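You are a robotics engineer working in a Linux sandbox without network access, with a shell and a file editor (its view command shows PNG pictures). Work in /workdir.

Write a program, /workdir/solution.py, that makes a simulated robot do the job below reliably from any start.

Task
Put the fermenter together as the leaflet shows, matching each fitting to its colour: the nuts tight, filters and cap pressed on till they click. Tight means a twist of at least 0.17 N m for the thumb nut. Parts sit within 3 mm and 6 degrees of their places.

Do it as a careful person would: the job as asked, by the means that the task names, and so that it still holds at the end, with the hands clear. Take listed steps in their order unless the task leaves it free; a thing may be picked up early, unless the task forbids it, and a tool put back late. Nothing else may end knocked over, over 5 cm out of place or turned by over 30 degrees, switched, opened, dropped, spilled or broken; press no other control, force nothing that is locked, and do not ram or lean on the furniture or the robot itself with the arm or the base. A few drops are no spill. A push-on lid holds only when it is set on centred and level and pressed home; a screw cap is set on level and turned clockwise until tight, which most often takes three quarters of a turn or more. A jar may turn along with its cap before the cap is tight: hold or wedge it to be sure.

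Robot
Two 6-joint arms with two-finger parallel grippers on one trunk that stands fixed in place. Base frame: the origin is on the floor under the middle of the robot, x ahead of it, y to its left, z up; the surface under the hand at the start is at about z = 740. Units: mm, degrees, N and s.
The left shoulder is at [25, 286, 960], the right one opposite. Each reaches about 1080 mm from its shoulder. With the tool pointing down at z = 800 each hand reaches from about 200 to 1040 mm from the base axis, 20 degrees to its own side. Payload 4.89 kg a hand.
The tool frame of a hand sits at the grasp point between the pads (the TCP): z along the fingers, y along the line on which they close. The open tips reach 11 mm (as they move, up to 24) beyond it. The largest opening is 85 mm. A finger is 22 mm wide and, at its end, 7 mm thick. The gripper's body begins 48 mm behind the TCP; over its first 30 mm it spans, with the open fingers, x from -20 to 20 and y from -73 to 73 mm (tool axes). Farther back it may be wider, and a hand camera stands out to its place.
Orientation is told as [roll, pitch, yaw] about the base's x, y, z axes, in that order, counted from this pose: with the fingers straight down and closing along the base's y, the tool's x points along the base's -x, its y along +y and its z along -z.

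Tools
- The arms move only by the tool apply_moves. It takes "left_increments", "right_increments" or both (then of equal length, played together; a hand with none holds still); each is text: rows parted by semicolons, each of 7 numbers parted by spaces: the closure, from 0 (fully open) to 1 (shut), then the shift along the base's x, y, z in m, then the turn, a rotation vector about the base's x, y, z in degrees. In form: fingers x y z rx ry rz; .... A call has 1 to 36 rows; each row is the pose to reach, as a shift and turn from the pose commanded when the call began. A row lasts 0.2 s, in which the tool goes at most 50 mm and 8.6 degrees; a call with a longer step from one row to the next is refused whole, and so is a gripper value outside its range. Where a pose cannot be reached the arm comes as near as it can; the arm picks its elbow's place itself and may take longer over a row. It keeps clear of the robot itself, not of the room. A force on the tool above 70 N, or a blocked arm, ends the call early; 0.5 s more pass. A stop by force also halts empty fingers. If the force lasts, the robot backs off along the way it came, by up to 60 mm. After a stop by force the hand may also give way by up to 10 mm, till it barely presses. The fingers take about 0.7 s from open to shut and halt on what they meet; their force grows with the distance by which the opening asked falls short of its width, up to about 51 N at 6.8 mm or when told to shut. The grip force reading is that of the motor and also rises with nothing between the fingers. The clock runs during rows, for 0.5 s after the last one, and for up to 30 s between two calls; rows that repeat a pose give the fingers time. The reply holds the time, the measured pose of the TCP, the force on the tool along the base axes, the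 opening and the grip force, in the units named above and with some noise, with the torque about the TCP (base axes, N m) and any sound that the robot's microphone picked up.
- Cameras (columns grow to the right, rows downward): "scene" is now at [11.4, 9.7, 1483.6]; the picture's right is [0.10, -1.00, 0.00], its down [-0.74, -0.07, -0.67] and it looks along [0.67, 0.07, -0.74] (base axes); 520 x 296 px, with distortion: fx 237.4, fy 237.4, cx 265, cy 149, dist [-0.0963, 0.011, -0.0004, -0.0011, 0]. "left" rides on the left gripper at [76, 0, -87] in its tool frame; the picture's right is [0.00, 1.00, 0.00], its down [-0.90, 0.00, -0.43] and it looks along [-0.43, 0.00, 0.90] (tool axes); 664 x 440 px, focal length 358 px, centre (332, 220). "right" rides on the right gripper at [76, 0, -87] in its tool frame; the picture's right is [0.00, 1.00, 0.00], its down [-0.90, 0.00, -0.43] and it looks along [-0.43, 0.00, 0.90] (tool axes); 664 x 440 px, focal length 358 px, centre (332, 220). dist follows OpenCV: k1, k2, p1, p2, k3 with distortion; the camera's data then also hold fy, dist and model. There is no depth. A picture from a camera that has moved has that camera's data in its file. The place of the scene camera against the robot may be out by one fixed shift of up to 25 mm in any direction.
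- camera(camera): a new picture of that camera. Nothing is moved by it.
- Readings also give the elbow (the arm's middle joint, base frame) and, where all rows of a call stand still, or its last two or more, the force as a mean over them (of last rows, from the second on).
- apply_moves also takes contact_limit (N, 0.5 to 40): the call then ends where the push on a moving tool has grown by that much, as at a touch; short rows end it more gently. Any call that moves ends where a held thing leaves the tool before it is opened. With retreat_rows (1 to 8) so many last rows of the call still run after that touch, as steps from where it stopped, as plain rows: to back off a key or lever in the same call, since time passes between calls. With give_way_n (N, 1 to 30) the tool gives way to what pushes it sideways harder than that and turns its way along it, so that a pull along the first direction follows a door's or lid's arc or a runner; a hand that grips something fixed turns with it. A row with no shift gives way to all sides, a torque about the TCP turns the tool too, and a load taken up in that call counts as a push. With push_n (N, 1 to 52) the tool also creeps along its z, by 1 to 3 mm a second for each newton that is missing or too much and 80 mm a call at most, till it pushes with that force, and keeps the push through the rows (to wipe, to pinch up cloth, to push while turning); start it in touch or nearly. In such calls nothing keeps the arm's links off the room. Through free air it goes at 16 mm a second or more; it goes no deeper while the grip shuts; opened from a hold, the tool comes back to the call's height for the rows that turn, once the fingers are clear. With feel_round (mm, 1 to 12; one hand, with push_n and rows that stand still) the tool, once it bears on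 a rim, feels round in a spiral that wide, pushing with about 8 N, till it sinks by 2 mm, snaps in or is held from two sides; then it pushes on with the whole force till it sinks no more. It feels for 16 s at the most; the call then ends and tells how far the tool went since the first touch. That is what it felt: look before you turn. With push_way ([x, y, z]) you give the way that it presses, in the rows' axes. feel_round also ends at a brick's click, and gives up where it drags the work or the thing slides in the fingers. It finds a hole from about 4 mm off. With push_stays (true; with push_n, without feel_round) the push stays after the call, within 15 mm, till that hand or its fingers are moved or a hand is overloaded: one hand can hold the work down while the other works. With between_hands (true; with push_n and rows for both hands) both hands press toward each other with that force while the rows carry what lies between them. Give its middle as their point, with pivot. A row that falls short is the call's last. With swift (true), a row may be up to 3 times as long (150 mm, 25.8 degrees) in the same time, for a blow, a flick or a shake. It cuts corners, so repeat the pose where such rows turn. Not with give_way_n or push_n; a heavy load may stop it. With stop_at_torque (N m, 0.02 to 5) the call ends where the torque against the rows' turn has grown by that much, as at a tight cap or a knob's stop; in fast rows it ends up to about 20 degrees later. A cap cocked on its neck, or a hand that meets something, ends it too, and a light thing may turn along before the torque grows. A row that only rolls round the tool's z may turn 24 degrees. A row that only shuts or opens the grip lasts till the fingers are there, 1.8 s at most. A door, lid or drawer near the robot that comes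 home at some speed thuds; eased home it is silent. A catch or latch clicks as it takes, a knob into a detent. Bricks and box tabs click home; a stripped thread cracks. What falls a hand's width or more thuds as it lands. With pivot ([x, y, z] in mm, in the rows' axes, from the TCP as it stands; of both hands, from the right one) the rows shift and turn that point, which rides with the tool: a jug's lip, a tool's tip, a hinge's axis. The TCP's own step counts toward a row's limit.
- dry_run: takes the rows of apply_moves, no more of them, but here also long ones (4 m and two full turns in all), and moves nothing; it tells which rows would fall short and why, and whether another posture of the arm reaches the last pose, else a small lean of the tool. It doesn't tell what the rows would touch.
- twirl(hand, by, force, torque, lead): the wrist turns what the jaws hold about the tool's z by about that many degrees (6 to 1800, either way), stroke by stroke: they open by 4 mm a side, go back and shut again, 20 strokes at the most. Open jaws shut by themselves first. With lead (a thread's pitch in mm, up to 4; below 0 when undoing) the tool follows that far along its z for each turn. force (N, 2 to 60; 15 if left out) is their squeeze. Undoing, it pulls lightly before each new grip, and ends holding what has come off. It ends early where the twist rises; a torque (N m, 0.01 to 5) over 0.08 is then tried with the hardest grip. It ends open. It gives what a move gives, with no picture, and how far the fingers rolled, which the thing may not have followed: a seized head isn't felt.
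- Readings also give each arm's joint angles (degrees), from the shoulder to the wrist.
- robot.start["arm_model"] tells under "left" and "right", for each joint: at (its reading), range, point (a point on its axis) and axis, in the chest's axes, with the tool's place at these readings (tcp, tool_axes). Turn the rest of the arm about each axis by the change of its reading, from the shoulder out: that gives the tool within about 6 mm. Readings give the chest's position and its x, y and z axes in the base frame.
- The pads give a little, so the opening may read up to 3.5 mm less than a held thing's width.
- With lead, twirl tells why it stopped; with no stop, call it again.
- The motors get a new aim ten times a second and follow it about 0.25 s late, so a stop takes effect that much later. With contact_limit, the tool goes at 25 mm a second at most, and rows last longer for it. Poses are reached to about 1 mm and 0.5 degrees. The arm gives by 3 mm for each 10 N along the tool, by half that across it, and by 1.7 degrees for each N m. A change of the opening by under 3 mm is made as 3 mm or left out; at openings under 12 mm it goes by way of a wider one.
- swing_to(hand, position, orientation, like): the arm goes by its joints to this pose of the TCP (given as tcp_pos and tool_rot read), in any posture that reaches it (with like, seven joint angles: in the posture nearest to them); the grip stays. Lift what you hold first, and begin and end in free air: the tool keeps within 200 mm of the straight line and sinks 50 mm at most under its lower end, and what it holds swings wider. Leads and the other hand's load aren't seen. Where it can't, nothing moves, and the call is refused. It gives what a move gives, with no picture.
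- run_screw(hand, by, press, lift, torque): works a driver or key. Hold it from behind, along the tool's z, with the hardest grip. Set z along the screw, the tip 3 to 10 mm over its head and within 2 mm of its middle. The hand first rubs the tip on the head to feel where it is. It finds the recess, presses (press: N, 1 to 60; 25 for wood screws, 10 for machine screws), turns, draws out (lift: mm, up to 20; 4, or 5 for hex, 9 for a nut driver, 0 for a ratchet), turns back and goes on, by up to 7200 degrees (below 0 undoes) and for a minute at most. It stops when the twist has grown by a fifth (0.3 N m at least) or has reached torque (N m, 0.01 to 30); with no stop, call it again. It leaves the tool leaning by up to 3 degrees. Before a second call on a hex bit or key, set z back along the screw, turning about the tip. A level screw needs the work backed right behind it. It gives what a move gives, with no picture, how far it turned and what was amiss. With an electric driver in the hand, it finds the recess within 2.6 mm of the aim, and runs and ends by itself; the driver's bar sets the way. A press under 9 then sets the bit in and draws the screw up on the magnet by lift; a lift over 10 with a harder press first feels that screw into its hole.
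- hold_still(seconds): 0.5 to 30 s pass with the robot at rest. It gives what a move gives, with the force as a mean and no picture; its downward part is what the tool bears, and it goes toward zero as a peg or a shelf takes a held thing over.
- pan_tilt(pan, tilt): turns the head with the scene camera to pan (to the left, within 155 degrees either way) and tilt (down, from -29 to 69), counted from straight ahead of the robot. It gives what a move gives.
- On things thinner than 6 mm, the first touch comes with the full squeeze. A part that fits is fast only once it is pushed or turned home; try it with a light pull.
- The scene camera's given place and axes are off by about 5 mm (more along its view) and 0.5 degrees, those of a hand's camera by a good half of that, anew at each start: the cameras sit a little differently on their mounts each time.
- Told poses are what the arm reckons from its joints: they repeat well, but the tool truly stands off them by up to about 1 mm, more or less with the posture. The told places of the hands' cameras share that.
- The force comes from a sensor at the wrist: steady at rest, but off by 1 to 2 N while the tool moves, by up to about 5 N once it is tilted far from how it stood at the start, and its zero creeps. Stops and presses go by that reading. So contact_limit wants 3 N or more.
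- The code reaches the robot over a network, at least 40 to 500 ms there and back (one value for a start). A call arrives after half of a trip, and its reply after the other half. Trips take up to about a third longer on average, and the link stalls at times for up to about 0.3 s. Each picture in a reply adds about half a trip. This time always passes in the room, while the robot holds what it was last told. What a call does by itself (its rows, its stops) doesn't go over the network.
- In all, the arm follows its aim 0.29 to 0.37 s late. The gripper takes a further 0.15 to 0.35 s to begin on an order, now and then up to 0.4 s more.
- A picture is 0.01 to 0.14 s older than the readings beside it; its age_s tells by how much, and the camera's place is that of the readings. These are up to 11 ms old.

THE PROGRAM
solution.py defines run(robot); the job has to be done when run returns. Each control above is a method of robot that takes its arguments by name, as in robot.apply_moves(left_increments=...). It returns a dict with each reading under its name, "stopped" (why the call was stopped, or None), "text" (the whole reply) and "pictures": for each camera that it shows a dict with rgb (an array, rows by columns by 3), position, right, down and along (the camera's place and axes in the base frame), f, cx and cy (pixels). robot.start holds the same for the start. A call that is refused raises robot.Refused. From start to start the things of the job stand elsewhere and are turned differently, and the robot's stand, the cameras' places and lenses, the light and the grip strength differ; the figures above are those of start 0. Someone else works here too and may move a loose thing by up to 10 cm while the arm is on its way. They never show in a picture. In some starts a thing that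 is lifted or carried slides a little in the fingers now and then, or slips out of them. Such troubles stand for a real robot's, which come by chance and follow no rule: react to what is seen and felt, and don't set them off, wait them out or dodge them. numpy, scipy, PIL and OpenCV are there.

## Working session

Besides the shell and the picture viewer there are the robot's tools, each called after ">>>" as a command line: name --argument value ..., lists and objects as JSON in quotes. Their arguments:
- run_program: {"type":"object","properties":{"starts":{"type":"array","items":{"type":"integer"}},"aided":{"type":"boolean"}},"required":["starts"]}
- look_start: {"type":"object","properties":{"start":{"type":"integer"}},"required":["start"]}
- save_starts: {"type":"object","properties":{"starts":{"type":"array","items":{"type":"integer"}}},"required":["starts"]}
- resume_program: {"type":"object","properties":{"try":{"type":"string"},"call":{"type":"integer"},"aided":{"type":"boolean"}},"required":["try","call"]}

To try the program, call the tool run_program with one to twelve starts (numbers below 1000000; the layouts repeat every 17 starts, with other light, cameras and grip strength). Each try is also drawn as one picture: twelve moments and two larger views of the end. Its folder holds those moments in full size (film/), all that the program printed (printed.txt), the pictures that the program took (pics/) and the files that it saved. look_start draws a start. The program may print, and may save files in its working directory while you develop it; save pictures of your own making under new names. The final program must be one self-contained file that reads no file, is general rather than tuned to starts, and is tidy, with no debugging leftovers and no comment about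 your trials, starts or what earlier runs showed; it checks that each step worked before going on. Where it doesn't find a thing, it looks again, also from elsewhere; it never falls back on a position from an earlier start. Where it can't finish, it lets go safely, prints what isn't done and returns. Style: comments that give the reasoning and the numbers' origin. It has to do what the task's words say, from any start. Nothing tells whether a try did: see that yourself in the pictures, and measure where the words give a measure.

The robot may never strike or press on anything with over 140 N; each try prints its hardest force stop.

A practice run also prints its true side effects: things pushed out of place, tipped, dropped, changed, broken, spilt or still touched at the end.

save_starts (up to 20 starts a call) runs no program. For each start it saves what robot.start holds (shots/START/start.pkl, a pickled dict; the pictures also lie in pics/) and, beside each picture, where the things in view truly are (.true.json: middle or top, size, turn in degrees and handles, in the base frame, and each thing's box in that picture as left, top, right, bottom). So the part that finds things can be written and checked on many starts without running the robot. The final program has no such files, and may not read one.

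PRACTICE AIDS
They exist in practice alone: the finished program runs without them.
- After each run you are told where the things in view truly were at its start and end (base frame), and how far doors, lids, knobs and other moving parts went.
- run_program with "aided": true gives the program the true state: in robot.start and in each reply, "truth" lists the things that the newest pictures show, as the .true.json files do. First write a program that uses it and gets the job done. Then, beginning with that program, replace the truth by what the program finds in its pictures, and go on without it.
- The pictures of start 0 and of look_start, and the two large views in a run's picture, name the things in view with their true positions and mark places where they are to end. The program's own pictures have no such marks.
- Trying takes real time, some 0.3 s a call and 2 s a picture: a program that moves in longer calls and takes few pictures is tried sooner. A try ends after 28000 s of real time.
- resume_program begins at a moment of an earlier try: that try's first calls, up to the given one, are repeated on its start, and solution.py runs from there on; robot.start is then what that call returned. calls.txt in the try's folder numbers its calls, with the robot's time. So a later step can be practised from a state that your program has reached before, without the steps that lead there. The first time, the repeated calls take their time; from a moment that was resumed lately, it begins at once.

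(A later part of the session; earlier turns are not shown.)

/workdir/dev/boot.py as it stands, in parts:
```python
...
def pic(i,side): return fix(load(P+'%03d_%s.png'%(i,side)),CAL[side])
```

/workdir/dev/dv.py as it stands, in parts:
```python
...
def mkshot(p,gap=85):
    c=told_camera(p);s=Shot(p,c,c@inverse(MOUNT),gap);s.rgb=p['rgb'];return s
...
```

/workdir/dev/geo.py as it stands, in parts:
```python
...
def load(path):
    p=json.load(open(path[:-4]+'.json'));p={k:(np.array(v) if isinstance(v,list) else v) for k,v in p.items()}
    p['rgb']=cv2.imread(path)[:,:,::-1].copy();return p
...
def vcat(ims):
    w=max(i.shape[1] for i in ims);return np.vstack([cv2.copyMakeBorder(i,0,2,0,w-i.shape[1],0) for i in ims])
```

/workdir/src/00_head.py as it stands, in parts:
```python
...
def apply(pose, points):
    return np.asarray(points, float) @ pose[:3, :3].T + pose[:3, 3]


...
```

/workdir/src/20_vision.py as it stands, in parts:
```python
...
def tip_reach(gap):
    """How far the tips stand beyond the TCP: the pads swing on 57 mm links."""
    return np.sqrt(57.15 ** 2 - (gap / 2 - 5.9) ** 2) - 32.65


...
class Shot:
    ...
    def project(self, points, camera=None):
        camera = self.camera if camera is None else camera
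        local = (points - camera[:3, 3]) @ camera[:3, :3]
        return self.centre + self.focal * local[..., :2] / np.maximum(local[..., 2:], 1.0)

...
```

```bash
cd /workdir && cat src/20_vision.py src/30_arm.py
```

```text
# ------------------------------------------------------------------------------------ vision

DIRECTIONS = 8          # edges are sorted into this many orientations

# Hue (degrees) and least saturation of each paint, once the table is balanced to its pale green.
TABLE_COLOUR = np.array([146.0, 152.0, 138.0])
HUES = {"red": (-15, 16, 0.45), "orange": (14, 33, 0.55), "brass": (28, 56, 0.45),
        "yellow": (40, 62, 0.5), "green": (105, 165, 0.35), "blue": (200, 232, 0.45),
        "navy": (190, 240, 0.2), "purple": (250, 295, 0.25)}


def tip_reach(gap):
    """How far the tips stand beyond the TCP: the pads swing on 57 mm links."""
    return np.sqrt(57.15 ** 2 - (gap / 2 - 5.9) ** 2) - 32.65


def told_camera(picture):
    axes = np.column_stack([picture[key] for key in ("right", "down", "along")])
    return pose_at(picture["position"], Rotation.from_matrix(axes).as_matrix())


class Shot:
    """A hand camera's picture, with the poses of the camera and of the hand that carries it."""

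    def __init__(self, picture, camera, tool, gap):
        self.camera, self.tool, self.gap = camera, tool, gap
        self.focal = picture["f"]
        self.centre = np.array([picture["cx"], picture["cy"]]) - 0.5
        self.image = cv2.GaussianBlur(np.asarray(picture["rgb"], np.float32), (0, 0), 0.8)
        self.size = np.array(self.image.shape[1::-1])

    def project(self, points, camera=None):
        camera = self.camera if camera is None else camera
        local = (points - camera[:3, 3]) @ camera[:3, :3]
        return self.centre + self.focal * local[..., :2] / np.maximum(local[..., 2:], 1.0)

    def on_level(self, pixels, z):
        """Where the rays through these pixels come down to the height z."""
        rays = np.c_[(pixels - self.centre) / self.focal, np.ones(len(pixels))] @ self.camera[:3, :3].T
        eye = self.camera[:3, 3]
        return eye + rays * ((z - eye[2]) / np.minimum(rays[:, 2:], -1e-3))

    def cells(self, pixels):
        """Row and column indices."""
        index = np.clip(np.rint(pixels), 0, self.size - 1).astype(int)
        return index[..., 1], index[..., 0]

    def shows(self, points):
        """Which points lie in the frame and not behind a finger."""
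        pixels = self.project(points)
        shown = ((pixels > 3) & (pixels < self.size - 4)).all(1)
        to_tool = inverse(self.tool)
        start = apply(to_tool, points)
        ray = apply(to_tool, self.camera[:3, 3]) - start + 1e-9
        tip, pad = tip_reach(self.gap), self.gap / 2
        finger = [((-12, pad - 0.3, tip - 38), (12, pad + 8, tip + 1)),
                  ((-8, pad + 7, tip - 40), (8, pad + 14, tip - 5)),
                  ((-20, pad - 2, tip - 90), (20, pad + 34, tip - 36))]
        for box, side in itertools.product(finger, (1, -1)):
            cuts = (np.array(box)[:, None] * (1, side, 1) - start) / ray
            shown &= np.maximum(cuts.min(0).max(1), 0) > cuts.max(0).min(1)
        return shown

    @cached_property
    def slopes(self):
        """The gradient of the colour channel that changes most, in grey levels per pixel."""
        across, down = (cv2.Sobel(self.image, cv2.CV_32F, *order) / 8 for order in ((1, 0), (0, 1)))
        channel = np.argmax(across ** 2 + down ** 2, axis=2)[..., None]
        return [np.take_along_axis(slope, channel, 2)[..., 0] for slope in (across, down)]

    @cached_property
    def faintest(self):
        """The weakest gradient that stands out from this picture's grain."""
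        return max(1.6, 2.6 * float(np.percentile(np.hypot(*self.slopes), 40)))

    @cached_property
    def edge_distance(self):
        """For each orientation, every pixel's distance to the nearest such edge."""
        across, down = self.slopes
        edges = cv2.Canny((across * 16).astype(np.int16), (down * 16).astype(np.int16),
                          16 * self.faintest, 26 * self.faintest, L2gradient=True) > 0
        direction = np.arctan2(down, across) * DIRECTIONS / np.pi
        maps = []
        for k in range(DIRECTIONS):
            alike = np.abs((direction - k + DIRECTIONS / 2) % DIRECTIONS - DIRECTIONS / 2) < 1.15
            maps.append(cv2.distanceTransform((~(edges & alike)).astype(np.uint8), cv2.DIST_L2, 3))
        return np.minimum(maps, 100)

    @cached_property
    def colours(self):
        """A mask for each paint.  The table fills most of the view and gives the white balance."""
        pixels = self.image[::4, ::4].reshape(-1, 3)
        table = np.median(pixels[pixels[:, 1] > 0.6 * np.percentile(pixels[:, 1], 70)], axis=0)
        balanced = (self.image * (TABLE_COLOUR / table)).astype(np.float32)
        hue, saturation, value = cv2.split(cv2.cvtColor(balanced, cv2.COLOR_RGB2HSV))
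        masks = {name: ((hue - low) % 360 < high - low) & (saturation > least) & (value > 25)
                 for name, (low, high, least) in HUES.items()}
        masks["brass"] |= (self.image[..., :2].min(2) > 225) & (saturation > 0.1)       # glare
        masks["black"] = value < 75
        masks["white"] = (value > 110) & (saturation < 0.2) & (balanced[..., 0] > 0.99 * balanced[..., 1])
        return masks

    def find_edges(self, pixels, normals, reach):
        """Offset along each normal to the likeliest edge within reach, and a weight for it."""
        steps = np.arange(-reach - 1, reach + 1.1, 0.5)
        lines = (pixels[:, None] + steps[:, None] * normals[:, None]).astype(np.float32)
        profile = cv2.remap(self.image, lines[..., 0], lines[..., 1], cv2.INTER_CUBIC,
                            borderMode=cv2.BORDER_REPLICATE)
        slope = np.sqrt(((profile[:, 2:] - profile[:, :-2]) ** 2).mean(2))
        before, here, after = slope[:, :-2], slope[:, 1:-1], slope[:, 2:]
        steps = steps[2:-2]
        peaks = (here >= before) & (here > after) & (here > 0.7 * self.faintest)
        best = (np.arange(len(pixels)),
                np.argmax(peaks * np.sqrt(here) * np.exp(-(steps / reach) ** 2), axis=1))
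        bend = np.minimum(before[best] - 2 * here[best] + after[best], -1e-6)
        offsets = steps[best[1]] + np.clip(0.25 * (before[best] - after[best]) / bend, -0.5, 0.5)
        return offsets, peaks[best] * np.minimum(1, here[best] / (3 * self.faintest))


class Outline:
    """The edges that a shape should show in one shot when it stands near a given pose."""

    def __init__(self, shape, pose, shot, others=()):
        self.shape, self.shot = shape, shot
        eye = shot.camera[:3, 3]

        def in_sight(points):
            shown = shot.shows(points)
            for other, place in others:
                back = inverse(place)
                shown &= ~other.hides(apply(back, points), apply(back, eye))
            return shown

        points, tangents = shape.edges(apply(inverse(pose), eye))
        shown = in_sight(apply(pose, np.vstack([points] + [spot for spot, _ in shape.spots])))
        self.spots = list(itertools.compress(shape.spots, shown[len(points):]))
        shown = shown[:len(points)]
        self.share = float(shown.mean())
        self.points = points[shown]
        along = unit(self.pixels(pose, 0.1 * tangents[shown]) - self.pixels(pose))
        self.normals = along[:, ::-1] * (1, -1)
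        direction = np.arctan2(self.normals[:, 1], self.normals[:, 0]) * DIRECTIONS / np.pi
        self.directions = np.rint(direction).astype(int) % DIRECTIONS

    def pixels(self, pose, offset=0.0, camera=None):
        return self.shot.project(apply(pose, self.points + offset), camera)

    def _cells(self, poses, points):
        return self.shot.cells(self.shot.project(
            points @ poses[:, :3, :3].transpose(0, 2, 1) + poses[:, None, :3, 3]))

    def scores(self, poses, slack, most=90):
        """For each pose, how well edges (to within slack pixels) and colours agree: 0 to 1."""
        if not len(self.points):
            return np.zeros(len(poses))
        some = np.unique(np.linspace(0, len(self.points) - 1, most).astype(int))
        cells, directions = self._cells(poses, self.points[some]), self.directions[some]
        along, across = (np.exp(-0.5 * (self.shot.edge_distance[(way, *cells)] / slack) ** 2).mean(1)
                         for way in (directions, (directions + DIRECTIONS // 2) % DIRECTIONS))
        # Print and clutter have edges in every direction, so crossing edges count against a match.
        score = along - 0.3 * across
        if self.spots:
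            rows, columns = self._cells(poses, np.array([spot for spot, _ in self.spots]))
            score *= 0.3 + 0.7 * np.mean([self.shot.colours[colour][rows[:, k], columns[:, k]]
                                          for k, (_, colour) in enumerate(self.spots)], axis=0)
        return score

    def match(self, pose, reach):
        """Pair each point with an edge of the picture."""
        pixels = self.pixels(pose)
        offsets, self.weights = self.shot.find_edges(pixels, self.normals, reach)
        self.found = pixels + offsets[:, None] * self.normals

    def misses(self, pose, camera=None):
        """Distance in pixels from each point to the edge that it is paired with."""
        return ((self.pixels(pose, camera=camera) - self.found) * self.normals).sum(1)


def fit(shape, pose, shots, spread, about=None, others=(), search=True):
    """Fit a shape to pictures; returns its pose and the match's score.

    spread says how far it may be off: three shifts and three turns in the axes of the pose
    `about` (by default the base's axes at the shape's middle), 0 for those that are known.
    others are (shape, pose) pairs that may stand in front of it.
    """
    spread = np.array(spread, float)
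    about = pose_at(apply(pose, shape.middle)) if about is None else about
    local = inverse(about) @ pose
    free = np.flatnonzero(spread)

    def posed(steps):
        return about @ nudges(steps) @ local

    def outlines(step):
        views = [Outline(shape, posed(step)[0], shot, others) for shot in shots]
        return [view for view in views if len(view.points) >= 12]

    def scores(views, steps, slack, most=90):
        poses = posed(steps)
        return np.average([view.scores(poses, slack, most) for view in views], axis=0,
                          weights=[len(view.points) for view in views])

    step = np.zeros(6)
    scatter = np.random.default_rng(0).normal(size=(150 * len(free), 6))
    scatter[0] = 0
    for scale, slack in ((1.2, 3.0), (0.5, 2.0), (0.2, 1.2)) if search else ():
        views = outlines(step)
        if not views:
            return pose, 0.0
        steps = step + scale * spread * scatter
        unlikely = 0.004 * ((steps[:, free] / spread[free]) ** 2).sum(1)
        step = steps[np.argmax(scores(views, steps, slack) - unlikely)]

    for reach in (3.0, 2.0, 1.5):
        views = outlines(step)
        if not views:
            return pose, 0.0
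        for view in views:
            view.match(posed(step)[0], reach)
        weights = np.concatenate([view.weights for view in views])
        trials = posed(np.vstack([step, step + 0.01 * np.eye(6)[free]]))
        misses, *probed = (np.concatenate([view.misses(trial) for view in views]) for trial in trials)
        slopes = (np.array(probed) - misses).T / 0.01
        change = np.zeros(len(free))
        for _ in range(5):              # least squares, reweighted so that stray edges drop out
            trust = weights / (1 + ((misses + slopes @ change) / (0.3 * reach)) ** 2)
            change = -np.linalg.solve(slopes.T * trust @ slopes + np.diag(spread[free] ** -2),
                                      slopes.T @ (trust * misses) + step[free] / spread[free] ** 2)
        step[free] += change
    return posed(step)[0], float(scores(views, step, 1.2, 400)[0])


def detect(kind, rest, shot, table, height_doubt, count=1):
    """Search a whole picture for a part that rests so on the table; returns (score, pose) pairs."""
    shape = kind.looks(rest)
    period = kind.repeat if abs(rest[2, 2]) > 0.9 else 360
    extent = np.linalg.norm(apply(rest, shape.points)[:, :2], axis=1).max()
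    yaw_step = float(np.clip(np.degrees(6 / extent), 3, 20))    # moves the far edges by 6 mm
    stances = [pose_at(UP * table, turn(yaw)) @ rest for yaw in np.arange(0, max(period, 1), yaw_step)]

    # Only such pixels are tried as have the first spot's colour or, for bare metal and glass, as
    # lie on an edge.
    if shape.spots:
        anchor, likely = shape.spots[0][0], shot.colours[shape.spots[0][1]]
    else:
        anchor, likely = shape.points[0], shot.edge_distance.min(0) < 3
    pixels = 3 * np.argwhere(likely[::3, ::3])[:, ::-1]
    places = shot.on_level(pixels, table + apply(rest, anchor)[2])
    near = (np.linalg.norm(places - shot.camera[:3, 3], axis=1) < 750) & shot.shows(places)
    places, tiles = places[near], (pixels[near] // 110) @ (1, 100)

    candidates = []
    for tile in np.unique(tiles):       # within a tile the part looks much the same everywhere
        spots = places[tiles == tile]
        for stance in stances:
            poses = np.tile(stance, (len(spots), 1, 1))
            poses[:, :3, 3] += spots - apply(stance, anchor)
            view = Outline(shape, poses[len(poses) // 2], shot)
            if view.share > 0.3:
                scores = view.scores(poses, 2.5, 40)
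                candidates += [(scores[k], poses[k]) for k in np.argsort(-scores)[:1 + 20 * (count > 1)]]

    def distinct(matches, limit, by_turn):
        kept = []
        for score, pose in sorted(matches, key=lambda match: -match[0]):
            if len(kept) < limit and all(
                    np.linalg.norm(apply(pose, shape.middle) - apply(other, shape.middle)) > 12
                    or by_turn and np.linalg.norm(turn_between(pose, other)) > 25 for _, other in kept):
                kept.append((score, pose))
        return kept

    results = []
    for score, pose in distinct(candidates, count + 4, True):
        if score > 0.25:
            pose, score = fit(shape, pose, [shot], (3, 3, height_doubt, 0, 0, yaw_step * (period > 0) / 2))
            if Outline(shape, pose, shot).share > 0.55:
                results.append((score, pose))
    return distinct(results, count, False)


# -------------------------------------------------------------------------------------- arms

WIDEST = 85.0           # the fingers' largest opening


@lru_cache(maxsize=None)
def hand_balls(gap):
    """The hand as balls (x, y, z, radius) in tool axes; on the fingers they are mere points."""
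    tip, pad = tip_reach(gap), gap / 2
    balls = [(x, pad + y, tip - up, 0) for x in (-11, -5.5, 0, 5.5, 11) for y in (0, 7)
             for up in (0, 4, 9, 15, 22, 30, 37)]
    balls += [(x, pad + 13, tip - up, 0) for x in (-7, 0, 7) for up in (6, 12, 20, 28, 36)]
    knuckle = np.array([pad + 25, tip - 49])
    elbow = np.array([55 + gap / 12, -62 - gap / 4])
    for share in np.linspace(0, 1, 5):
        balls += [(x, *(knuckle + share * (elbow - knuckle)), 7) for x in (-9, 0, 9)]
        balls += [(x * (8 + 6 * share), pad + 7 + share * (6 - pad), tip - 44 - share * 45, 7) for x in (-1, 1)]
    balls += [(x, -y, z, radius) for x, y, z, radius in balls]
    balls += [(0, y, -60, 14) for y in (-12, 0, 12)]                        # palm
    balls += [(0, 0, z, 44) for z in (-115, -150, -190)]                    # body
    balls += [(-42, y, z, 18) for y in (-9, 9) for z in (-88, -108)]        # box on its back
    balls += [(77, 0, -92, 23), (52, 0, -105, 14)]                          # camera and its stalk
    return np.array(balls)


class Arm:
    """One arm with its hand and camera."""

    def __init__(self, robot, side):
        self.robot, self.side = robot, side
        model = robot.start["arm_model"][side]
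        points, axes = np.array(model["point"]), np.array(model["axis"])
        self.shoulder = points[0] + robot.start["chest position"]
        self.upper, self.fore = (np.linalg.norm(np.cross(points[end] - points[start], axes[1]))
                                 for start, end in ((1, 3), (3, 4)))
        self.offset = (points[6] - points[0]) @ axes[1]         # of the wrist from the arm's plane
        self.link = abs((points[6] - points[5]) @ axes[5])
        self.length = abs((model["tcp"] - points[5]) @ axes[6])
        self._read(robot.start)
        self.aim = self.pose            # the commanded pose, from which rows are counted
        self.asked_gap = WIDEST
        self.mount = inverse(self.pose) @ told_camera(robot.start["pictures"][side])
        self.camera_error = np.eye(4)   # from the told camera pose to the true one
        self.home = pose_at((430, 1.15 * self.shoulder[1], 1100), FINGERS_DOWN)

    def _read(self, reply):
        roll, pitch, yaw = reply[self.side + "_tool_rot"]
        self.pose = pose_at(reply[self.side + "_tcp_pos"], turn(yaw, pitch, roll) @ FINGERS_DOWN)
        self.force = np.array(reply.get(self.side + "_mean force", reply[self.side + "_contact_force"]))
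        self.torque = np.array(reply[self.side + "_ft_torque"])
        self.gap = reply[self.side + "_finger_gap"]

    # -- what the arm can reach

    def _wrist(self, pose):
        """Bearing of the arm's plane, and the wrist's three joints from the hand inwards."""
        outer = pose[:3, 3] - self.length * pose[:3, 2]
        out = outer - self.shoulder
        bearing = heading(out) - np.degrees(np.arcsin(np.clip(self.offset / np.hypot(*out[:2]), -1, 1)))
        across = polar(1, bearing + 90)
        middle = outer - self.link * unit(np.cross(pose[:3, 2], across))
        return bearing, np.array([outer, middle, middle - self.offset * across])

    def slack(self, pose):
        """How much farther the arm could stretch; negative where the pose is not to be had."""
        _, (outer, middle, inner) = self._wrist(pose)
        stretch = np.linalg.norm(inner - self.shoulder)
        spin = angle(unit(middle - outer), pose[:3, 0])         # the last joint turns 170 at most
        if spin > 163 or stretch < 220 or min(outer[0], middle[0]) < 190:       # folded up, or at the trunk
            return -100.0
        return self.upper + self.fore - 8 - stretch             # the model is good to 6 mm

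    def bearing(self, place):
        """The yaw at which a hand that points down at this place has its last joint centred."""
        return self._wrist(pose_at(place, FINGERS_DOWN))[0]

    def balls(self, pose, gap):
        """Hand, wrist and forearm as balls in the base frame."""
        hand = hand_balls(round(gap))
        joints = self._wrist(pose)[1]
        # The elbow is always bent upwards, so the line to the shoulder is the forearm's worst case.
        forearm = joints[2] + np.outer((70, 140, 210), unit(self.shoulder + 80 * UP - joints[2]))
        links = np.vstack([joints, (joints[1] + joints[2]) / 2, forearm])
        return np.vstack([np.c_[apply(pose, hand[:, :3]), hand[:, 3]], np.c_[links, np.full(len(links), 62)]])

    def between(self, start, goal, shares):
        """Poses on the way: turning the way round that the wrist allows, and drawn in to stay in reach."""
        angles = []
        for pose in (start, goal):
            roll, pitch, yaw = Rotation.from_matrix(pose[:3, :3] @ FINGERS_DOWN).as_euler("xyz", degrees=True)
            bearing = self._wrist(pose)[0]
            angles.append(np.array([bearing + wrap(yaw - bearing), pitch, roll]))
        least = min(0, self.slack(start), self.slack(goal))
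        poses = []
        for share in shares:
            pose = pose_at(start[:3, 3] + share * (goal[:3, 3] - start[:3, 3]),
                           turn(*angles[0] + share * (angles[1] - angles[0])) @ FINGERS_DOWN)
            poses.append(self.within_reach(pose, least) if share < 1 else goal)
        return poses

    def within_reach(self, pose, least=0.0):
        for _ in range(3):
            bearing, joints = self._wrist(pose)
            excess = np.linalg.norm(joints[2] - self.shoulder) - (self.upper + self.fore - 8 - least)
            pose = shifted(pose, polar(-1.1 * max(excess, 0), bearing))
        return pose

    # -- moving

    def play(self, poses, gap=None, **options):
        """Go through these poses, one a row; returns the last reply."""
        self.asked_gap = self.asked_gap if gap is None else float(np.clip(gap, 0, WIDEST))
        poses = list(poses)
        while True:
            rows = []
            for pose in poses[:36]:
                rows.append([1 - self.asked_gap / WIDEST, *(pose[:3, 3] - self.aim[:3, 3]) / 1000,
                             *turn_between(self.aim, pose)])
                if np.linalg.norm(rows[-1][4:]) > 120:          # rotation vectors flip at 180
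                    break
            text = "; ".join(" ".join(f"{value:.5f}" for value in row) for row in rows)
            reply = self.robot.apply_moves(**{self.side + "_increments": text}, **options)
            self._read(reply)
            self.aim, poses = poses[len(rows) - 1], poses[len(rows):]
            if reply["stopped"] or "short" in reply["text"]:
                self.aim = self.pose
                return reply
            if not poses:
                return reply

    def rows(self, start, goal, pace=45.0):
        """Rows that set off and arrive gently, within the limits of 50 mm and 8.6 degrees a row."""
        shares = np.linspace(0, 1, 41)
        fine = [start] + self.between(start, goal, shares[1:])
        effort = np.cumsum([0] + [max(distance(a, b) / pace, np.linalg.norm(turn_between(a, b)) / 7, 1e-6)
                                  for a, b in zip(fine, fine[1:])])
        speeds = [1.0] if effort[-1] < 0.3 else [0.4] + [1.0] * int(np.ceil(effort[-1] - 0.8)) + [0.4]
        marks = np.cumsum(speeds)[:-1] / sum(speeds) * effort[-1]
        return self.between(start, goal, np.interp(marks, effort, shares)) + [goal]

    def move(self, *goals, gap=None, pace=45.0):
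        """Move through free air."""
        stations = (self.aim,) + goals
        reply = self.play([pose for start, goal in zip(stations, goals) for pose in self.rows(start, goal, pace)], gap)
        if reply["stopped"] or distance(self.pose, goals[-1]) > 6:
            self.aim = self.pose
            raise Setback(f"the {self.side} hand did not arrive: {reply['stopped'] or 'out of reach'}")

    def settle(self, goal):
        """Arrive closely: the joints stick by about half a millimetre, so the rest is made up."""
        self.move(goal)
        for _ in range(3):
            miss = goal[:3, 3] - self.pose[:3, 3]
            if np.hypot(*miss[:2]) < 0.35:
                break
            self.play([shifted(self.aim, 0.8 * miss)])

    def feel(self, by, limit, step=5.0):
        """Shift the hand until the push has grown by limit; tells whether it met something."""
        count = int(np.ceil(np.linalg.norm(by) / step))
        poses = [shifted(self.aim, np.multiply(by, (k + 1) / count)) for k in range(count)]
        return self.play(poses, contact_limit=limit)["stopped"] is not None

    def grip(self, gap):
        self.play([self.aim] * 3, gap)

    def shoot(self):
        self.play([self.aim])           # a picture is a little older than its pose: be at rest
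        picture = self.robot.camera(camera=self.side)["pictures"][self.side]
        told = told_camera(picture)
        return Shot(picture, told @ self.camera_error, told @ inverse(self.mount), self.gap)

    def viewpoint(self, target, axes, range_, off_centre=(0, 0)):
        """The pose with these tool axes from which the camera has the target in view."""
        camera = pose_at(axes=axes) @ self.mount
        sight = camera[:3, :3] @ unit(np.array([*off_centre, 1.0]))
        return pose_at(target - range_ * sight - camera[:3, 3], axes)


def tool_axes(yaw, lean=0.0):
    """Fingers leaning out towards the bearing yaw; the camera is on the opposite side."""
    return turn(yaw, -lean) @ FINGERS_DOWN
```

```bash
cd /workdir && cat dev/dv.py dev/t3.py dev/tile.py; diff <(cat src/*.py) solution.py; ls runs runs/*007*; ls runs/007_start3 runs/007_start3/pics | head -50; python3 - <<'E'
import pickle
s=pickle.load(open('shots/0/start.pkl','rb'))
print(s.keys()); print(s['arm_model']['left']); print(s['text'][:3000])
E
```

```text
import glob,sys,json,pickle,time,os
HERE=os.path.dirname(os.path.abspath(__file__))
for f in sorted(glob.glob(HERE+'/../src/*.py')): exec(compile(open(f).read(),f,'exec'))
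from geo import load,hcat,vcat
np.set_printoptions(precision=2,suppress=True,linewidth=170)
MOUNT=pose_at([76,0,-87],np.array([[0,1,0],[-.902,0,-.4317],[-.4317,0,.902]]).T)
def mkshot(p,gap=85):
    c=told_camera(p);s=Shot(p,c,c@inverse(MOUNT),gap);s.rgb=p['rgb'];return s
def overlay(shot,items,sc=3,crop=True,pad=14,size=None,text=None):
    im=np.clip(getattr(shot,'rgb',shot.image),0,255).astype(np.uint8)[:,:,::-1]
    px=[];cols=[]
    for it in items:
        v=Outline(it[0],it[1],shot,it[2] if len(it)>2 else ())
        if not len(v.points): continue
        v.match(it[1],2.0);m=v.misses(it[1])
        px.append(v.pixels(it[1]));cols+=[(0,255,0) if abs(a)<0.7 and w>0 else (0,0,255) if w>0 else (255,0,255) for a,w in zip(m,v.weights)]
    px=np.vstack(px) if px else np.array([[0,0],[663,439.]])
    lo=np.maximum(px.min(0)-pad,0).astype(int) if crop else np.array([0,0]);hi=np.minimum(px.max(0)+pad,shot.size).astype(int) if crop else shot.size
    if size: sc=size/max(hi-lo)
    im=cv2.resize(im[lo[1]:hi[1],lo[0]:hi[0]],None,fx=sc,fy=sc,interpolation=cv2.INTER_CUBIC)
    for p,c in zip(px,cols): cv2.circle(im,tuple(np.rint((p-lo+.5)*sc-.5).astype(int)),1 if sc>1.3 else 0,c,-1)
    im=im[::-1,::-1].copy()
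    if text: cv2.putText(im,text,(2,12),0,.42,(0,255,255),1)
    return im
def grid(ims,cols): return vcat([hcat(ims[i:i+cols]) for i in range(0,len(ims),cols)])
from dv import *
NAMES={'fermenter stand':'stand','glass vessel':'vessel','baffle cage':'cage','stirrer motor':'motor','thumb nut':'nut'}
import collections
from multiprocessing import Pool
def one(f):
    tr=json.load(open(os.path.dirname(f)+'/../truth.json'));tz=tr[0]['foot_top_z'][0]
    s=mkshot(load(f));out=[]
    for n,k in KINDS.items():
        if n=='rack':continue
        t=time.time()
        r=detect(k,list(k.rests.values())[0],s,740,5,4 if n=='nut' else 1)
        for sc,p in r:
            c=apply(p,k.shape.middle);T=[np.array(x['centre']) for x in tr if NAMES.get(x['name'],x['name'])==n]
            out.append((n,sc,min([np.linalg.norm(c-x) for x in T]) if T else -1,c,f))
        out.append((n,None,time.time()-t,None,f))
    return out
if __name__=='__main__':
  fs=[f for r in sys.argv[1:] for f in sorted(glob.glob(f'../runs/{r}/pics/*.png'))[3:]]
  R=[x for o in Pool(2).map(one,fs) for x in o]
  for n in KINDS:
    r=[x for x in R if x[0]==n and x[1] is not None]
    if not r: continue
    print(n,'%.1fs'%np.mean([x[2] for x in R if x[0]==n and x[1] is None]),'OK',*['%.0f'%(x[1]*100) for x in r if 0<=x[2]<15],'| BAD',*sorted(['%.0f'%(x[1]*100) for x in r if x[2]>=15])[::-1][:12],*['%s:%.0f@%.0f,%.0f'%(x[4].split('start')[1][:2],x[1]*100,*x[3][:2]) for x in r if x[2]<0 and x[1]>.3])
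import sys,cv2,numpy as np,glob,os
# tile.py out cols scale flip files...
out,cols,sc,flip=sys.argv[1],int(sys.argv[2]),float(sys.argv[3]),int(sys.argv[4])
ims=[]
for f in sys.argv[5:]:
    crop=None
    if '@' in f: f,crop=f.split('@');crop=[int(x) for x in crop.split(',')]
    im=cv2.imread(f)
    if crop: im=im[crop[1]:crop[3],crop[0]:crop[2]]
    if flip: im=im[::-1,::-1].copy()
    im=cv2.resize(im,None,fx=sc,fy=sc,interpolation=cv2.INTER_CUBIC if sc>1 else cv2.INTER_AREA)
    cv2.putText(im,os.path.basename(f)[:-4],(3,14),0,.5,(0,255,255),1)
    ims.append(im)
h=max(i.shape[0] for i in ims);w=max(i.shape[1] for i in ims)
ims=[cv2.copyMakeBorder(i,0,h-i.shape[0],0,w-i.shape[1],0) for i in ims]
while len(ims)%cols: ims.append(ims[0]*0)
cv2.imwrite(out,np.vstack([np.hstack(ims[i:i+cols]) for i in range(0,len(ims),cols)]))
794a795,814
> def run(robot):
>     import sys
>     sys.stdout=open('log.txt','w',buffering=1)
>     arms=[Arm(robot,'left'),Arm(robot,'right')]
>     found=[]
>     for a,y in zip(arms,(270,-270)):
>         a.move(pose_at((540,y,1090),tool_axes(0,-10)))
>         found+=detect(KINDS['stand'],np.eye(4),a.shoot(),740,8)
>     print(found)
>     st=max(found,key=lambda f:f[0])[1][:3,3]
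>     for a,views in zip(arms,([(-170,380),(60,330),(60,0)],[(-170,-330),(60,-300),(-170,-50)])):
>         o=arms[1] if a is arms[0] else arms[0]
>         o.move(o.home)
>         for dx,dy in views:
>             p=np.array([max(st[0]+dx,400),st[1]+dy,1070])
>             g=a.within_reach(pose_at(p,tool_axes(a.bearing(p),-10)))
>             try: a.move(g)
>             except Setback as e: print(e,g,a.pose)
>             a.shoot()
>     import json;json.dump(robot.start['truth'],open('truth.json','w'))
runs:
002_start1
003_start0
004_start0
005_start0
007_start11
007_start14
007_start3
007_start7

runs/007_start11:
calls.txt
film
film.png
log.txt
pics
printed.txt
solution.py
truth.json

runs/007_start14:
calls.txt
film
film.png
log.txt
pics
printed.txt
solution.py
truth.json

runs/007_start3:
calls.txt
film
film.png
log.txt
pics
printed.txt
solution.py
truth.json

runs/007_start7:
calls.txt
film
film.png
log.txt
pics
printed.txt
solution.py
runs/007_start3:
calls.txt
film
film.png
log.txt
pics
printed.txt
solution.py
truth.json

runs/007_start3/pics:
000_left.json
000_left.png
000_right.json
000_right.png
000_scene.json
000_scene.png
003_left.json
003_left.png
007_right.json
007_right.png
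012_left.json
012_left.png
015_left.json
015_left.png
019_left.json
019_left.png
024_right.json
024_right.png
027_right.json
027_right.png
031_right.json
031_right.png
dict_keys(['stopped', 'text', 'time_s', 'left_tcp_pos', 'left_tool_rot', 'left_contact_force', 'left_ft_torque', 'left_finger_gap', 'left_gripper_force', 'left_joint angles', 'left_elbow', 'right_tcp_pos', 'right_tool_rot', 'right_contact_force', 'right_ft_torque', 'right_finger_gap', 'right_gripper_force', 'right_joint angles', 'right_elbow', 'chest position', 'chest axes', 'head pan, tilt', 'pictures', 'arm_model'])
{'at': [14.63, 5.11, 0.0, 88.84, 94.01, 89.99, 14.62], 'range': [[-170.0, 170.0], [-95.0, 112.0], [0.0, 0.0], [2.0, 164.0], [-66.0, 273.0], [-170.0, 170.0], [-175.0, 175.0]], 'point': [[60.0, 420.0, 0.0], [25.1, 286.5, 0.0], [25.1, 286.5, 0.0], [94.9, 403.7, 423.3], [473.3, 304.9, 396.3], [441.2, 182.0, 396.3], [538.0, 156.7, 296.4]], 'axis': [[0.0, 0.0, -1.0], [0.2526, 0.9676, 0.0], [0.0, 0.0, 0.0], [0.2526, 0.9676, 0.0], [-0.2526, -0.9676, 0.0], [0.9676, -0.2526, 0.001], [-0.0009, 0.0004, 1.0]], 'slides': [False, False, False, False, False, False, False], 'tcp': [538.2, 156.6, 154.3], 'tool_axes': [[-1.0, 0.0002, -0.0009], [0.0002, 1.0, -0.0004], [0.0009, -0.0004, -1.0]]}
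time_s: 0.0
left_tcp_pos: [538.2, 156.5, 1114.3]
left_tool_rot: [0.0, -0.1, 0.0]
left_contact_force: [0.0, 0.0, 0.0]
left_ft_torque: [0.0, 0.0, 0.0]
left_finger_gap: 85.3
left_gripper_force: 0.1
left_joint angles: [14.6, 5.1, 0.0, 88.8, 94.0, 90.0, 14.6]
left_elbow: [95.0, 404.0, 1383.0]
right_tcp_pos: [686.6, -263.9, 1043.6]
right_tool_rot: [0.0, 0.1, 0.0]
right_contact_force: [0.0, 0.0, 0.0]
right_ft_torque: [0.0, 0.0, 0.0]
right_finger_gap: 85.3
right_gripper_force: 0.1
right_joint angles: [2.0, 20.2, 0.0, 80.5, 100.7, 90.0, 2.0]
right_elbow: [205.9, -408.1, 1359.0]
chest position: [-0.0, 0.0, 959.9]
chest axes: [[1.0, 0.0, 0.0], [0.0, 1.0, 0.0], [0.0, 0.0, 1.0]]
head pan, tilt: [5.7, 48.0]
```

View /workdir/start0/pics/000_scene.png

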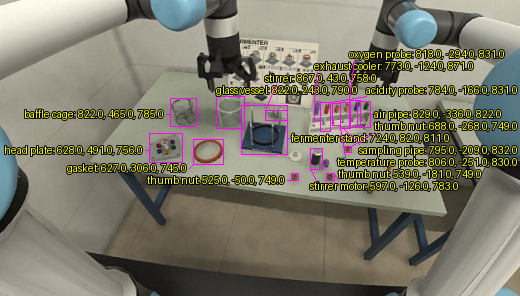

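```bash
cd /workdir && python3 dev/tile.py v/a.png 3 0.9 1 runs/007_start7/pics/0{03,07,1*,2*,3*}_*.png 2>&1 | tail -1; ls runs/007_start7/pics/*.png; python3 - <<'E'
import json,glob
for s in range(17):
    seen={}
    for f in sorted(glob.glob(f'shots/{s}/**/*.true.json',recursive=True)):
        d=json.load(open(f))
        d=d if isinstance(d,list) else d.get('things',d)
        for t in d:
            seen[(t['name'],round(t['centre'][0]),round(t['centre'][1]))]=t
    sh={'fermenter stand':'ST','glass vessel':'ves','baffle cage':'cage','stirrer':'stir','gasket':'gas','head plate':'pl','exhaust cooler':'cool','air pipe':'air','stirrer motor':'mot','thumb nut':'n'}
    print(s,' '.join(f"{sh[n]}({x},{y})" for (n,x,y) in sorted(seen) if n in sh))
print(t)
E
```

```text
TypeError: 'NoneType' object is not subscriptable
runs/007_start7/pics/000_left.png
runs/007_start7/pics/000_right.png
runs/007_start7/pics/000_scene.png
runs/007_start7/pics/003_left.png
runs/007_start7/pics/007_right.png
0 air(829,-336) cage(822,465) cool(773,-124) ST(724,82) gas(627,306) ves(822,243) pl(628,491) stir(867,43) mot(597,-126) n(525,-50) n(539,-181) n(688,-268)
1 air(725,-314) cage(930,315) cool(736,-95) ST(724,47) gas(582,276) ves(752,214) pl(716,458) stir(509,152) mot(461,-446) n(461,-148) n(532,-131) n(608,-252)
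2 air(750,-213) cage(723,548) cool(693,0) ST(703,208) gas(524,405) ves(723,392) pl(541,646) stir(433,255) mot(829,-170) n(458,65) n(487,-30) n(539,-255)
3 air(787,-173) cage(822,558) cool(778,47) ST(680,185) gas(542,361) ves(702,382) pl(517,513) stir(452,247) mot(569,-195) n(596,-77) n(628,-270) n(722,-157)
4 air(870,-157) cage(746,582) cool(866,63) ST(745,257) gas(584,401) ves(808,452) pl(542,563) stir(607,88) mot(771,-184) n(554,261) n(624,251) n(718,-211)
5 air(706,-273) cage(673,472) cool(704,-53) ST(612,140) gas(427,175) ves(683,325) pl(513,421) stir(447,-324) mot(910,-202) n(440,3) n(577,-353) n(719,-361)
6 air(558,-291) cage(697,419) cool(545,-72) ST(468,130) gas(360,322) ves(542,312) pl(375,514) stir(426,-130) mot(362,-153) n(318,-23) n(352,-285) n(637,-90)
7 air(792,-430) cage(1007,362) cool(817,-211) ST(831,-63) gas(706,195) ves(879,165) pl(738,387) stir(681,184) mot(635,-366) n(483,-368) n(608,-192) n(680,26)
8 air(897,-163) cage(885,660) cool(871,55) ST(742,232) gas(684,396) ves(823,440) pl(623,614) stir(728,-240) mot(794,39) n(681,-28) n(784,-121) n(877,115)
9 air(784,10) cage(656,820) cool(738,225) ST(684,406) gas(445,494) ves(667,597) pl(408,769) stir(651,217) mot(501,-116) n(479,221) n(514,149) n(614,84)
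10 air(926,-336) cage(919,405) cool(898,-117) ST(865,50) gas(672,188) ves(862,252) pl(736,452) stir(712,289) mot(811,-184) n(622,-152) n(652,30) n(660,-14)
11 air(758,-30) cage(580,745) cool(722,188) ST(672,367) gas(469,545) ves(641,577) pl(399,731) stir(548,-36) mot(785,240) n(456,251) n(505,297) n(630,203)
12 air(772,-215) cage(674,593) cool(764,5) ST(617,190) gas(439,242) ves(615,376) pl(496,634) stir(501,-155) mot(521,-51) n(476,113) n(548,-272) n(611,-109)
13 air(785,-236) cage(782,539) cool(758,-18) ST(779,124) gas(611,382) ves(780,381) pl(580,639) stir(553,25) mot(864,-261) n(514,-63) n(540,222) n(638,160)
14 air(803,-402) cage(963,300) cool(824,-183) ST(648,-48) gas(623,181) ves(861,55) pl(750,410) stir(585,120) mot(540,-545) n(525,11) n(542,-262) n(856,-76)
15 air(664,-444) cage(850,310) cool(716,-230) ST(684,-83) gas(526,2) ves(769,98) pl(589,250) stir(496,-189) mot(705,-550) n(488,-336) n(577,-342) n(588,87)
16 air(852,-137) cage(726,623) cool(811,79) ST(764,230) gas(529,455) ves(748,435) pl(513,634) stir(573,265) mot(733,-88) n(527,147) n(658,-229) n(793,-159)
{'name': 'thumb nut', 'centre': [793.0, -159.0, 748.0], 'size': [24.0, 24.0, 18.0], 'yaw': 176.0, 'tilt': 0, 'foot_top_z': [739.0, 757.0]}
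```

View /workdir/v/a.png

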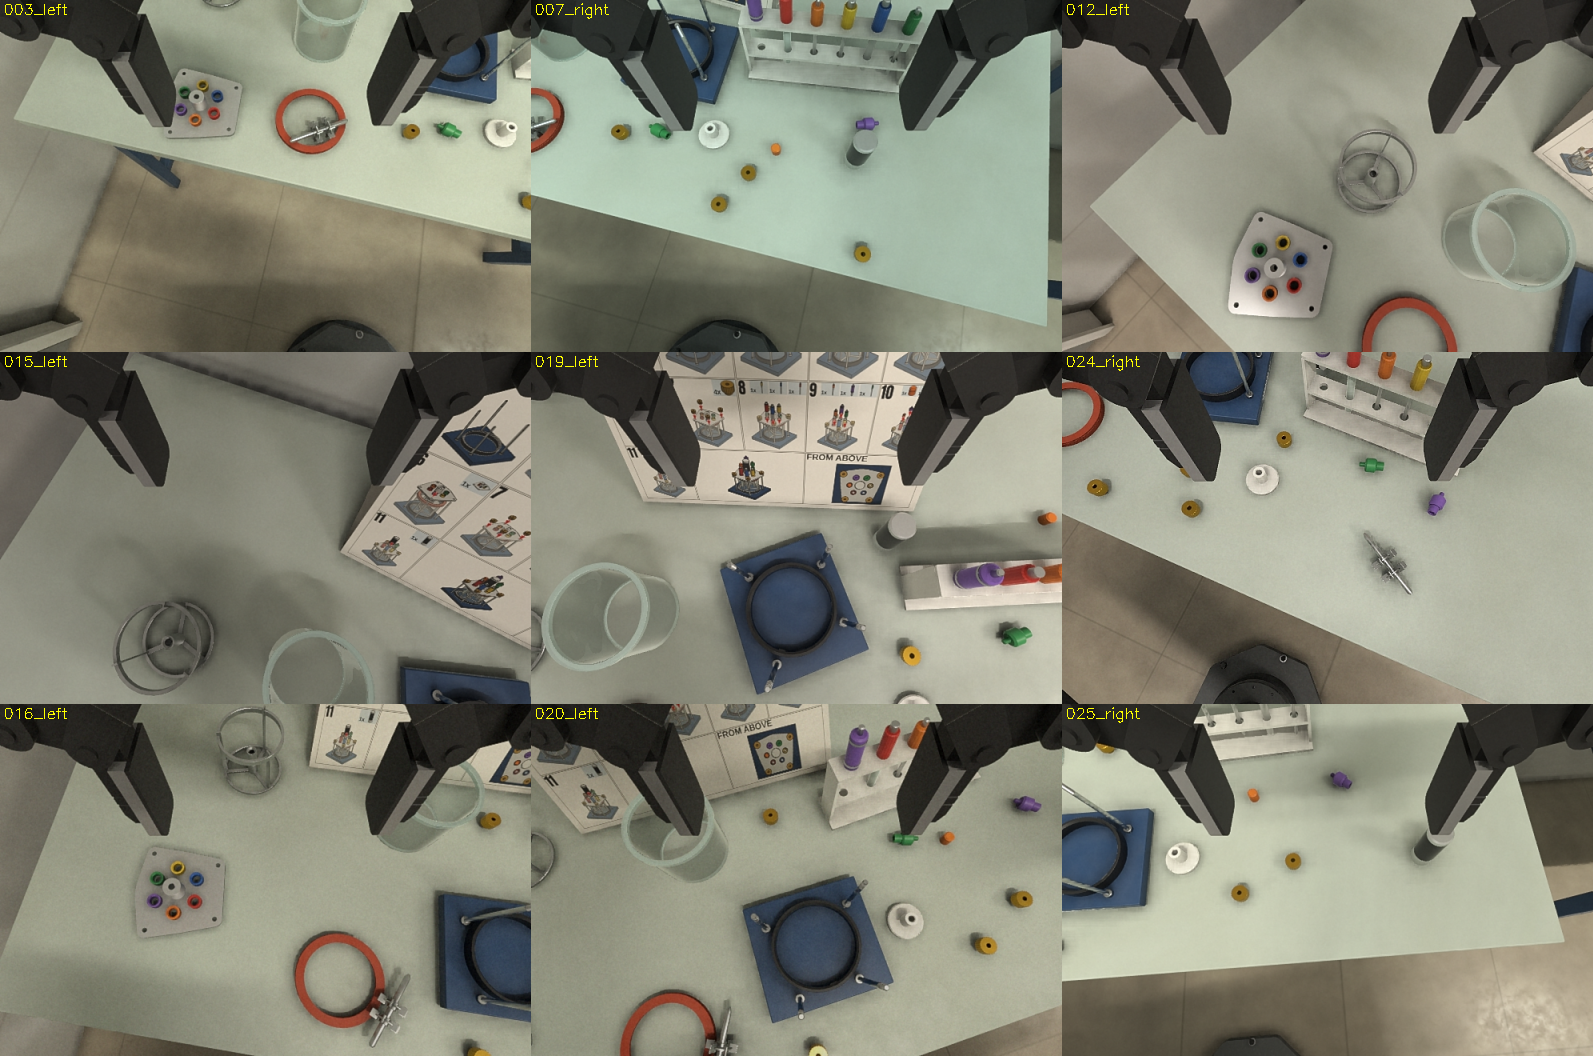

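```bash
cd /workdir/dev && cat boot.py geo.py | head -90; cat > t4.py <<'E'
from dv import *
from boot import pic
import re
fs=sorted(glob.glob('../runs/004_start0/pics/*_left.png'));print([os.path.basename(f) for f in fs])
ims=[]
for side in('left','right'):
    fs=sorted(glob.glob(f'../runs/004_start0/pics/*_{side}.png'))
    i=int(os.path.basename(fs[2])[:3]);s=mkshot(pic(i,side),85.3)
    im=cv2.resize((255*(s.rgb[:,:,::-1]/255.)**0.55).astype(np.uint8)[250:440,380:664],None,fx=4,fy=4,interpolation=cv2.INTER_CUBIC)
    g=85.3/2;t=tip_reach(85.3)
    for x in(-11,11):
      for y in(0,7):
        for z in(0,10,20,37.5):
            p=s.project(apply(s.tool,[x,g+y,t-z]));cv2.circle(im,tuple(np.rint((p-(380,250)+.5)*4-.5).astype(int)),2,(0,255,0),-1)
    ims.append(im)
cv2.imwrite('../v/a.png',vcat(ims))
E
python3 t4.py
```

```text
from geo import *
from scipy.optimize import least_squares
from scipy.spatial.transform import Rotation as Rot
P='../runs/004_start0/pics/'
L={'A':{50:(360,68),55:(1017,164),60:(1824,252),35:(313,1278)},'B':{50:(469,283),55:(1162,281),60:(1562,361),66:(71,727),71:(688,703)},'C':{50:(269,343),55:(906,345),60:(1546,200)},'D':{50:(193,192),55:(861,219),60:(1678,168)},
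'boss':{50:(341,212),55:(1005,183),60:(1664,190)},'hub':{35:(331,1096),40:(994,1102),45:(1661,1101)},
'tFL':{5:(240,333),10:(899,161),15:(1742,165)},'tFR':{5:(411,344),10:(1076,167),15:(1774,112)},'tBL':{5:(219,121),10:(915,96),15:(1539,143),24:(944,868)},'tBR':{10:(1086,99),15:(1643,87)},
'holder':{5:(500,329),10:(1226,366),15:(1791,197)},'nut':{15:(1911,229),}}
R={'n3':{82:(72,1017),87:(1066,941),92:(1689,1017),107:(1184,192),121:(1018,785)},'n2':{87:(850,1313),102:(328,190),107:(1146,340),111:(1871,378)},'n1':{107:(757,374),111:(1651,403)},
'holder':{102:(122,122),107:(865,208),111:(1652,221),116:(322,628),121:(774,792)},'motor':{107:(992,121),111:(1837,312)},
'or':{121:(983,644),125:(1620,570),130:(487,1060),134:(939,1063),139:(1385,1063)},'ye':{121:(1055,642),125:(1693,565),130:(595,1051),134:(1045,1054),139:(1495,1054)},'cap':{77:(1664,654),82:(335,1073)}}
def fix(p,c):
    A=np.stack([p['right'],p['down'],p['along']],1);q=dict(p)
    q['position']=p['position']+A@c[:3];A=A@Rot.from_rotvec(np.radians(c[3:6])).as_matrix()
    q['right'],q['down'],q['along']=A.T
    if len(c)>6:q['f']=p['f']*(1+c[6]/100)
    return q
CAL={}
for side,D in (('left',L),('right',R)):
    D={k:v for k,v in D.items() if len(v)>1}
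    pics={i:load(P+'%03d_%s.png'%(i,side)) for v in D.values() for i in v}
    obs=[(j,i,np.array([663.5-x%664,439.5-y%440])) for j,v in enumerate(D.values()) for i,(x,y) in v.items()]
    X0=np.array([np.mean([onz(pics[i],*uv,800) for jj,i,uv in obs if jj==j],0) for j in range(len(D))])
    for n in (7,6):
        def res(x):
            X=x[n:].reshape(-1,3);q={i:fix(p,x[:n]) for i,p in pics.items()}
            return np.concatenate([proj(q[i],X[j])-uv for j,i,uv in obs])
        s=least_squares(res,np.r_[np.zeros(n),X0.ravel()],loss='soft_l1')
        if __name__=='__main__': print(side,s.x[:n].round(2),np.std(s.fun).round(2))
    CAL[side]=s.x[:6]
    if __name__=='__main__':
        for k,X in zip(D,s.x[6:].reshape(-1,3)): print('  ',k,X.round(1))
def pic(i,side): return fix(load(P+'%03d_%s.png'%(i,side)),CAL[side])
import numpy as np, cv2, json, pickle
def ray(p,u,v):
    K=np.array([[p['f'],0,p['cx']],[0,p.get('fy',p['f']),p['cy']],[0,0,1.]])
    d=np.array(p.get('dist',np.zeros(5)),float)
    x,y=cv2.undistortPoints(np.array([[[u,v]]],float),K,d)[0,0]
    r=x*np.array(p['right'])+y*np.array(p['down'])+np.array(p['along'])
    return r/np.linalg.norm(r)
def onz(p,u,v,z):
    r=ray(p,u,v);c=np.array(p['position']);return c+r*(z-c[2])/r[2]
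def load(path):
    p=json.load(open(path[:-4]+'.json'));p={k:(np.array(v) if isinstance(v,list) else v) for k,v in p.items()}
    p['rgb']=cv2.imread(path)[:,:,::-1].copy();return p
def proj(p,X):
    d=X-p['position'];z=d@p['along']
    return np.stack([p['cx']+p['f']*(d@p['right'])/z,p['cy']+p['f']*(d@p['down'])/z],-1)
def ortho(p,o,ex,ey,xr,yr,s,grid=10,gamma=1.0,pr=None):
    xs=np.arange(xr[0],xr[1],1/s);ys=np.arange(yr[1],yr[0],-1/s)
    X=np.array(o,float)+xs[None,:,None]*np.array(ex)+ys[:,None,None]*np.array(ey)
    uv=(pr(X) if pr else proj(p,X)-0.5).astype(np.float32)
    im=cv2.remap(p['rgb'][:,:,::-1].copy(),uv[...,0],uv[...,1],cv2.INTER_CUBIC)
    im=(255*(im/255.)**gamma).astype(np.uint8)
    ov=im.copy()
    for x in range(int(np.ceil(xr[0]/grid)*grid),int(xr[1]),grid):
        u=int(round((x-xr[0])*s));cv2.line(ov,(u,0),(u,im.shape[0]),(255,255,0),1)
    for y in range(int(np.ceil(yr[0]/grid)*grid),int(yr[1]),grid):
        v=int(round((yr[1]-y)*s));cv2.line(ov,(0,v),(im.shape[1],v),(255,255,0),1)
    im=cv2.addWeighted(im,.78,ov,.22,0)
    for x in range(int(np.ceil(xr[0]/grid)*grid),int(xr[1]),grid): cv2.putText(im,str(x),(int((x-xr[0])*s)-6,im.shape[0]-3),0,.36,(0,255,255),1)
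    for y in range(int(np.ceil(yr[0]/grid)*grid),int(yr[1]),grid): cv2.putText(im,str(y),(0,int((yr[1]-y)*s)+4),0,.36,(0,255,255),1)
    return im
def hcat(ims):
    h=max(i.shape[0] for i in ims);return np.hstack([cv2.copyMakeBorder(i,0,h-i.shape[0],0,2,0) for i in ims])
def vcat(ims):
    w=max(i.shape[1] for i in ims);return np.vstack([cv2.copyMakeBorder(i,0,2,0,w-i.shape[1],0) for i in ims])
['000_left.png', '005_left.png', '010_left.png', '015_left.png', '020_left.png', '024_left.png', '030_left.png', '035_left.png', '040_left.png', '045_left.png', '050_left.png', '055_left.png', '060_left.png', '066_left.png', '071_left.png']
```

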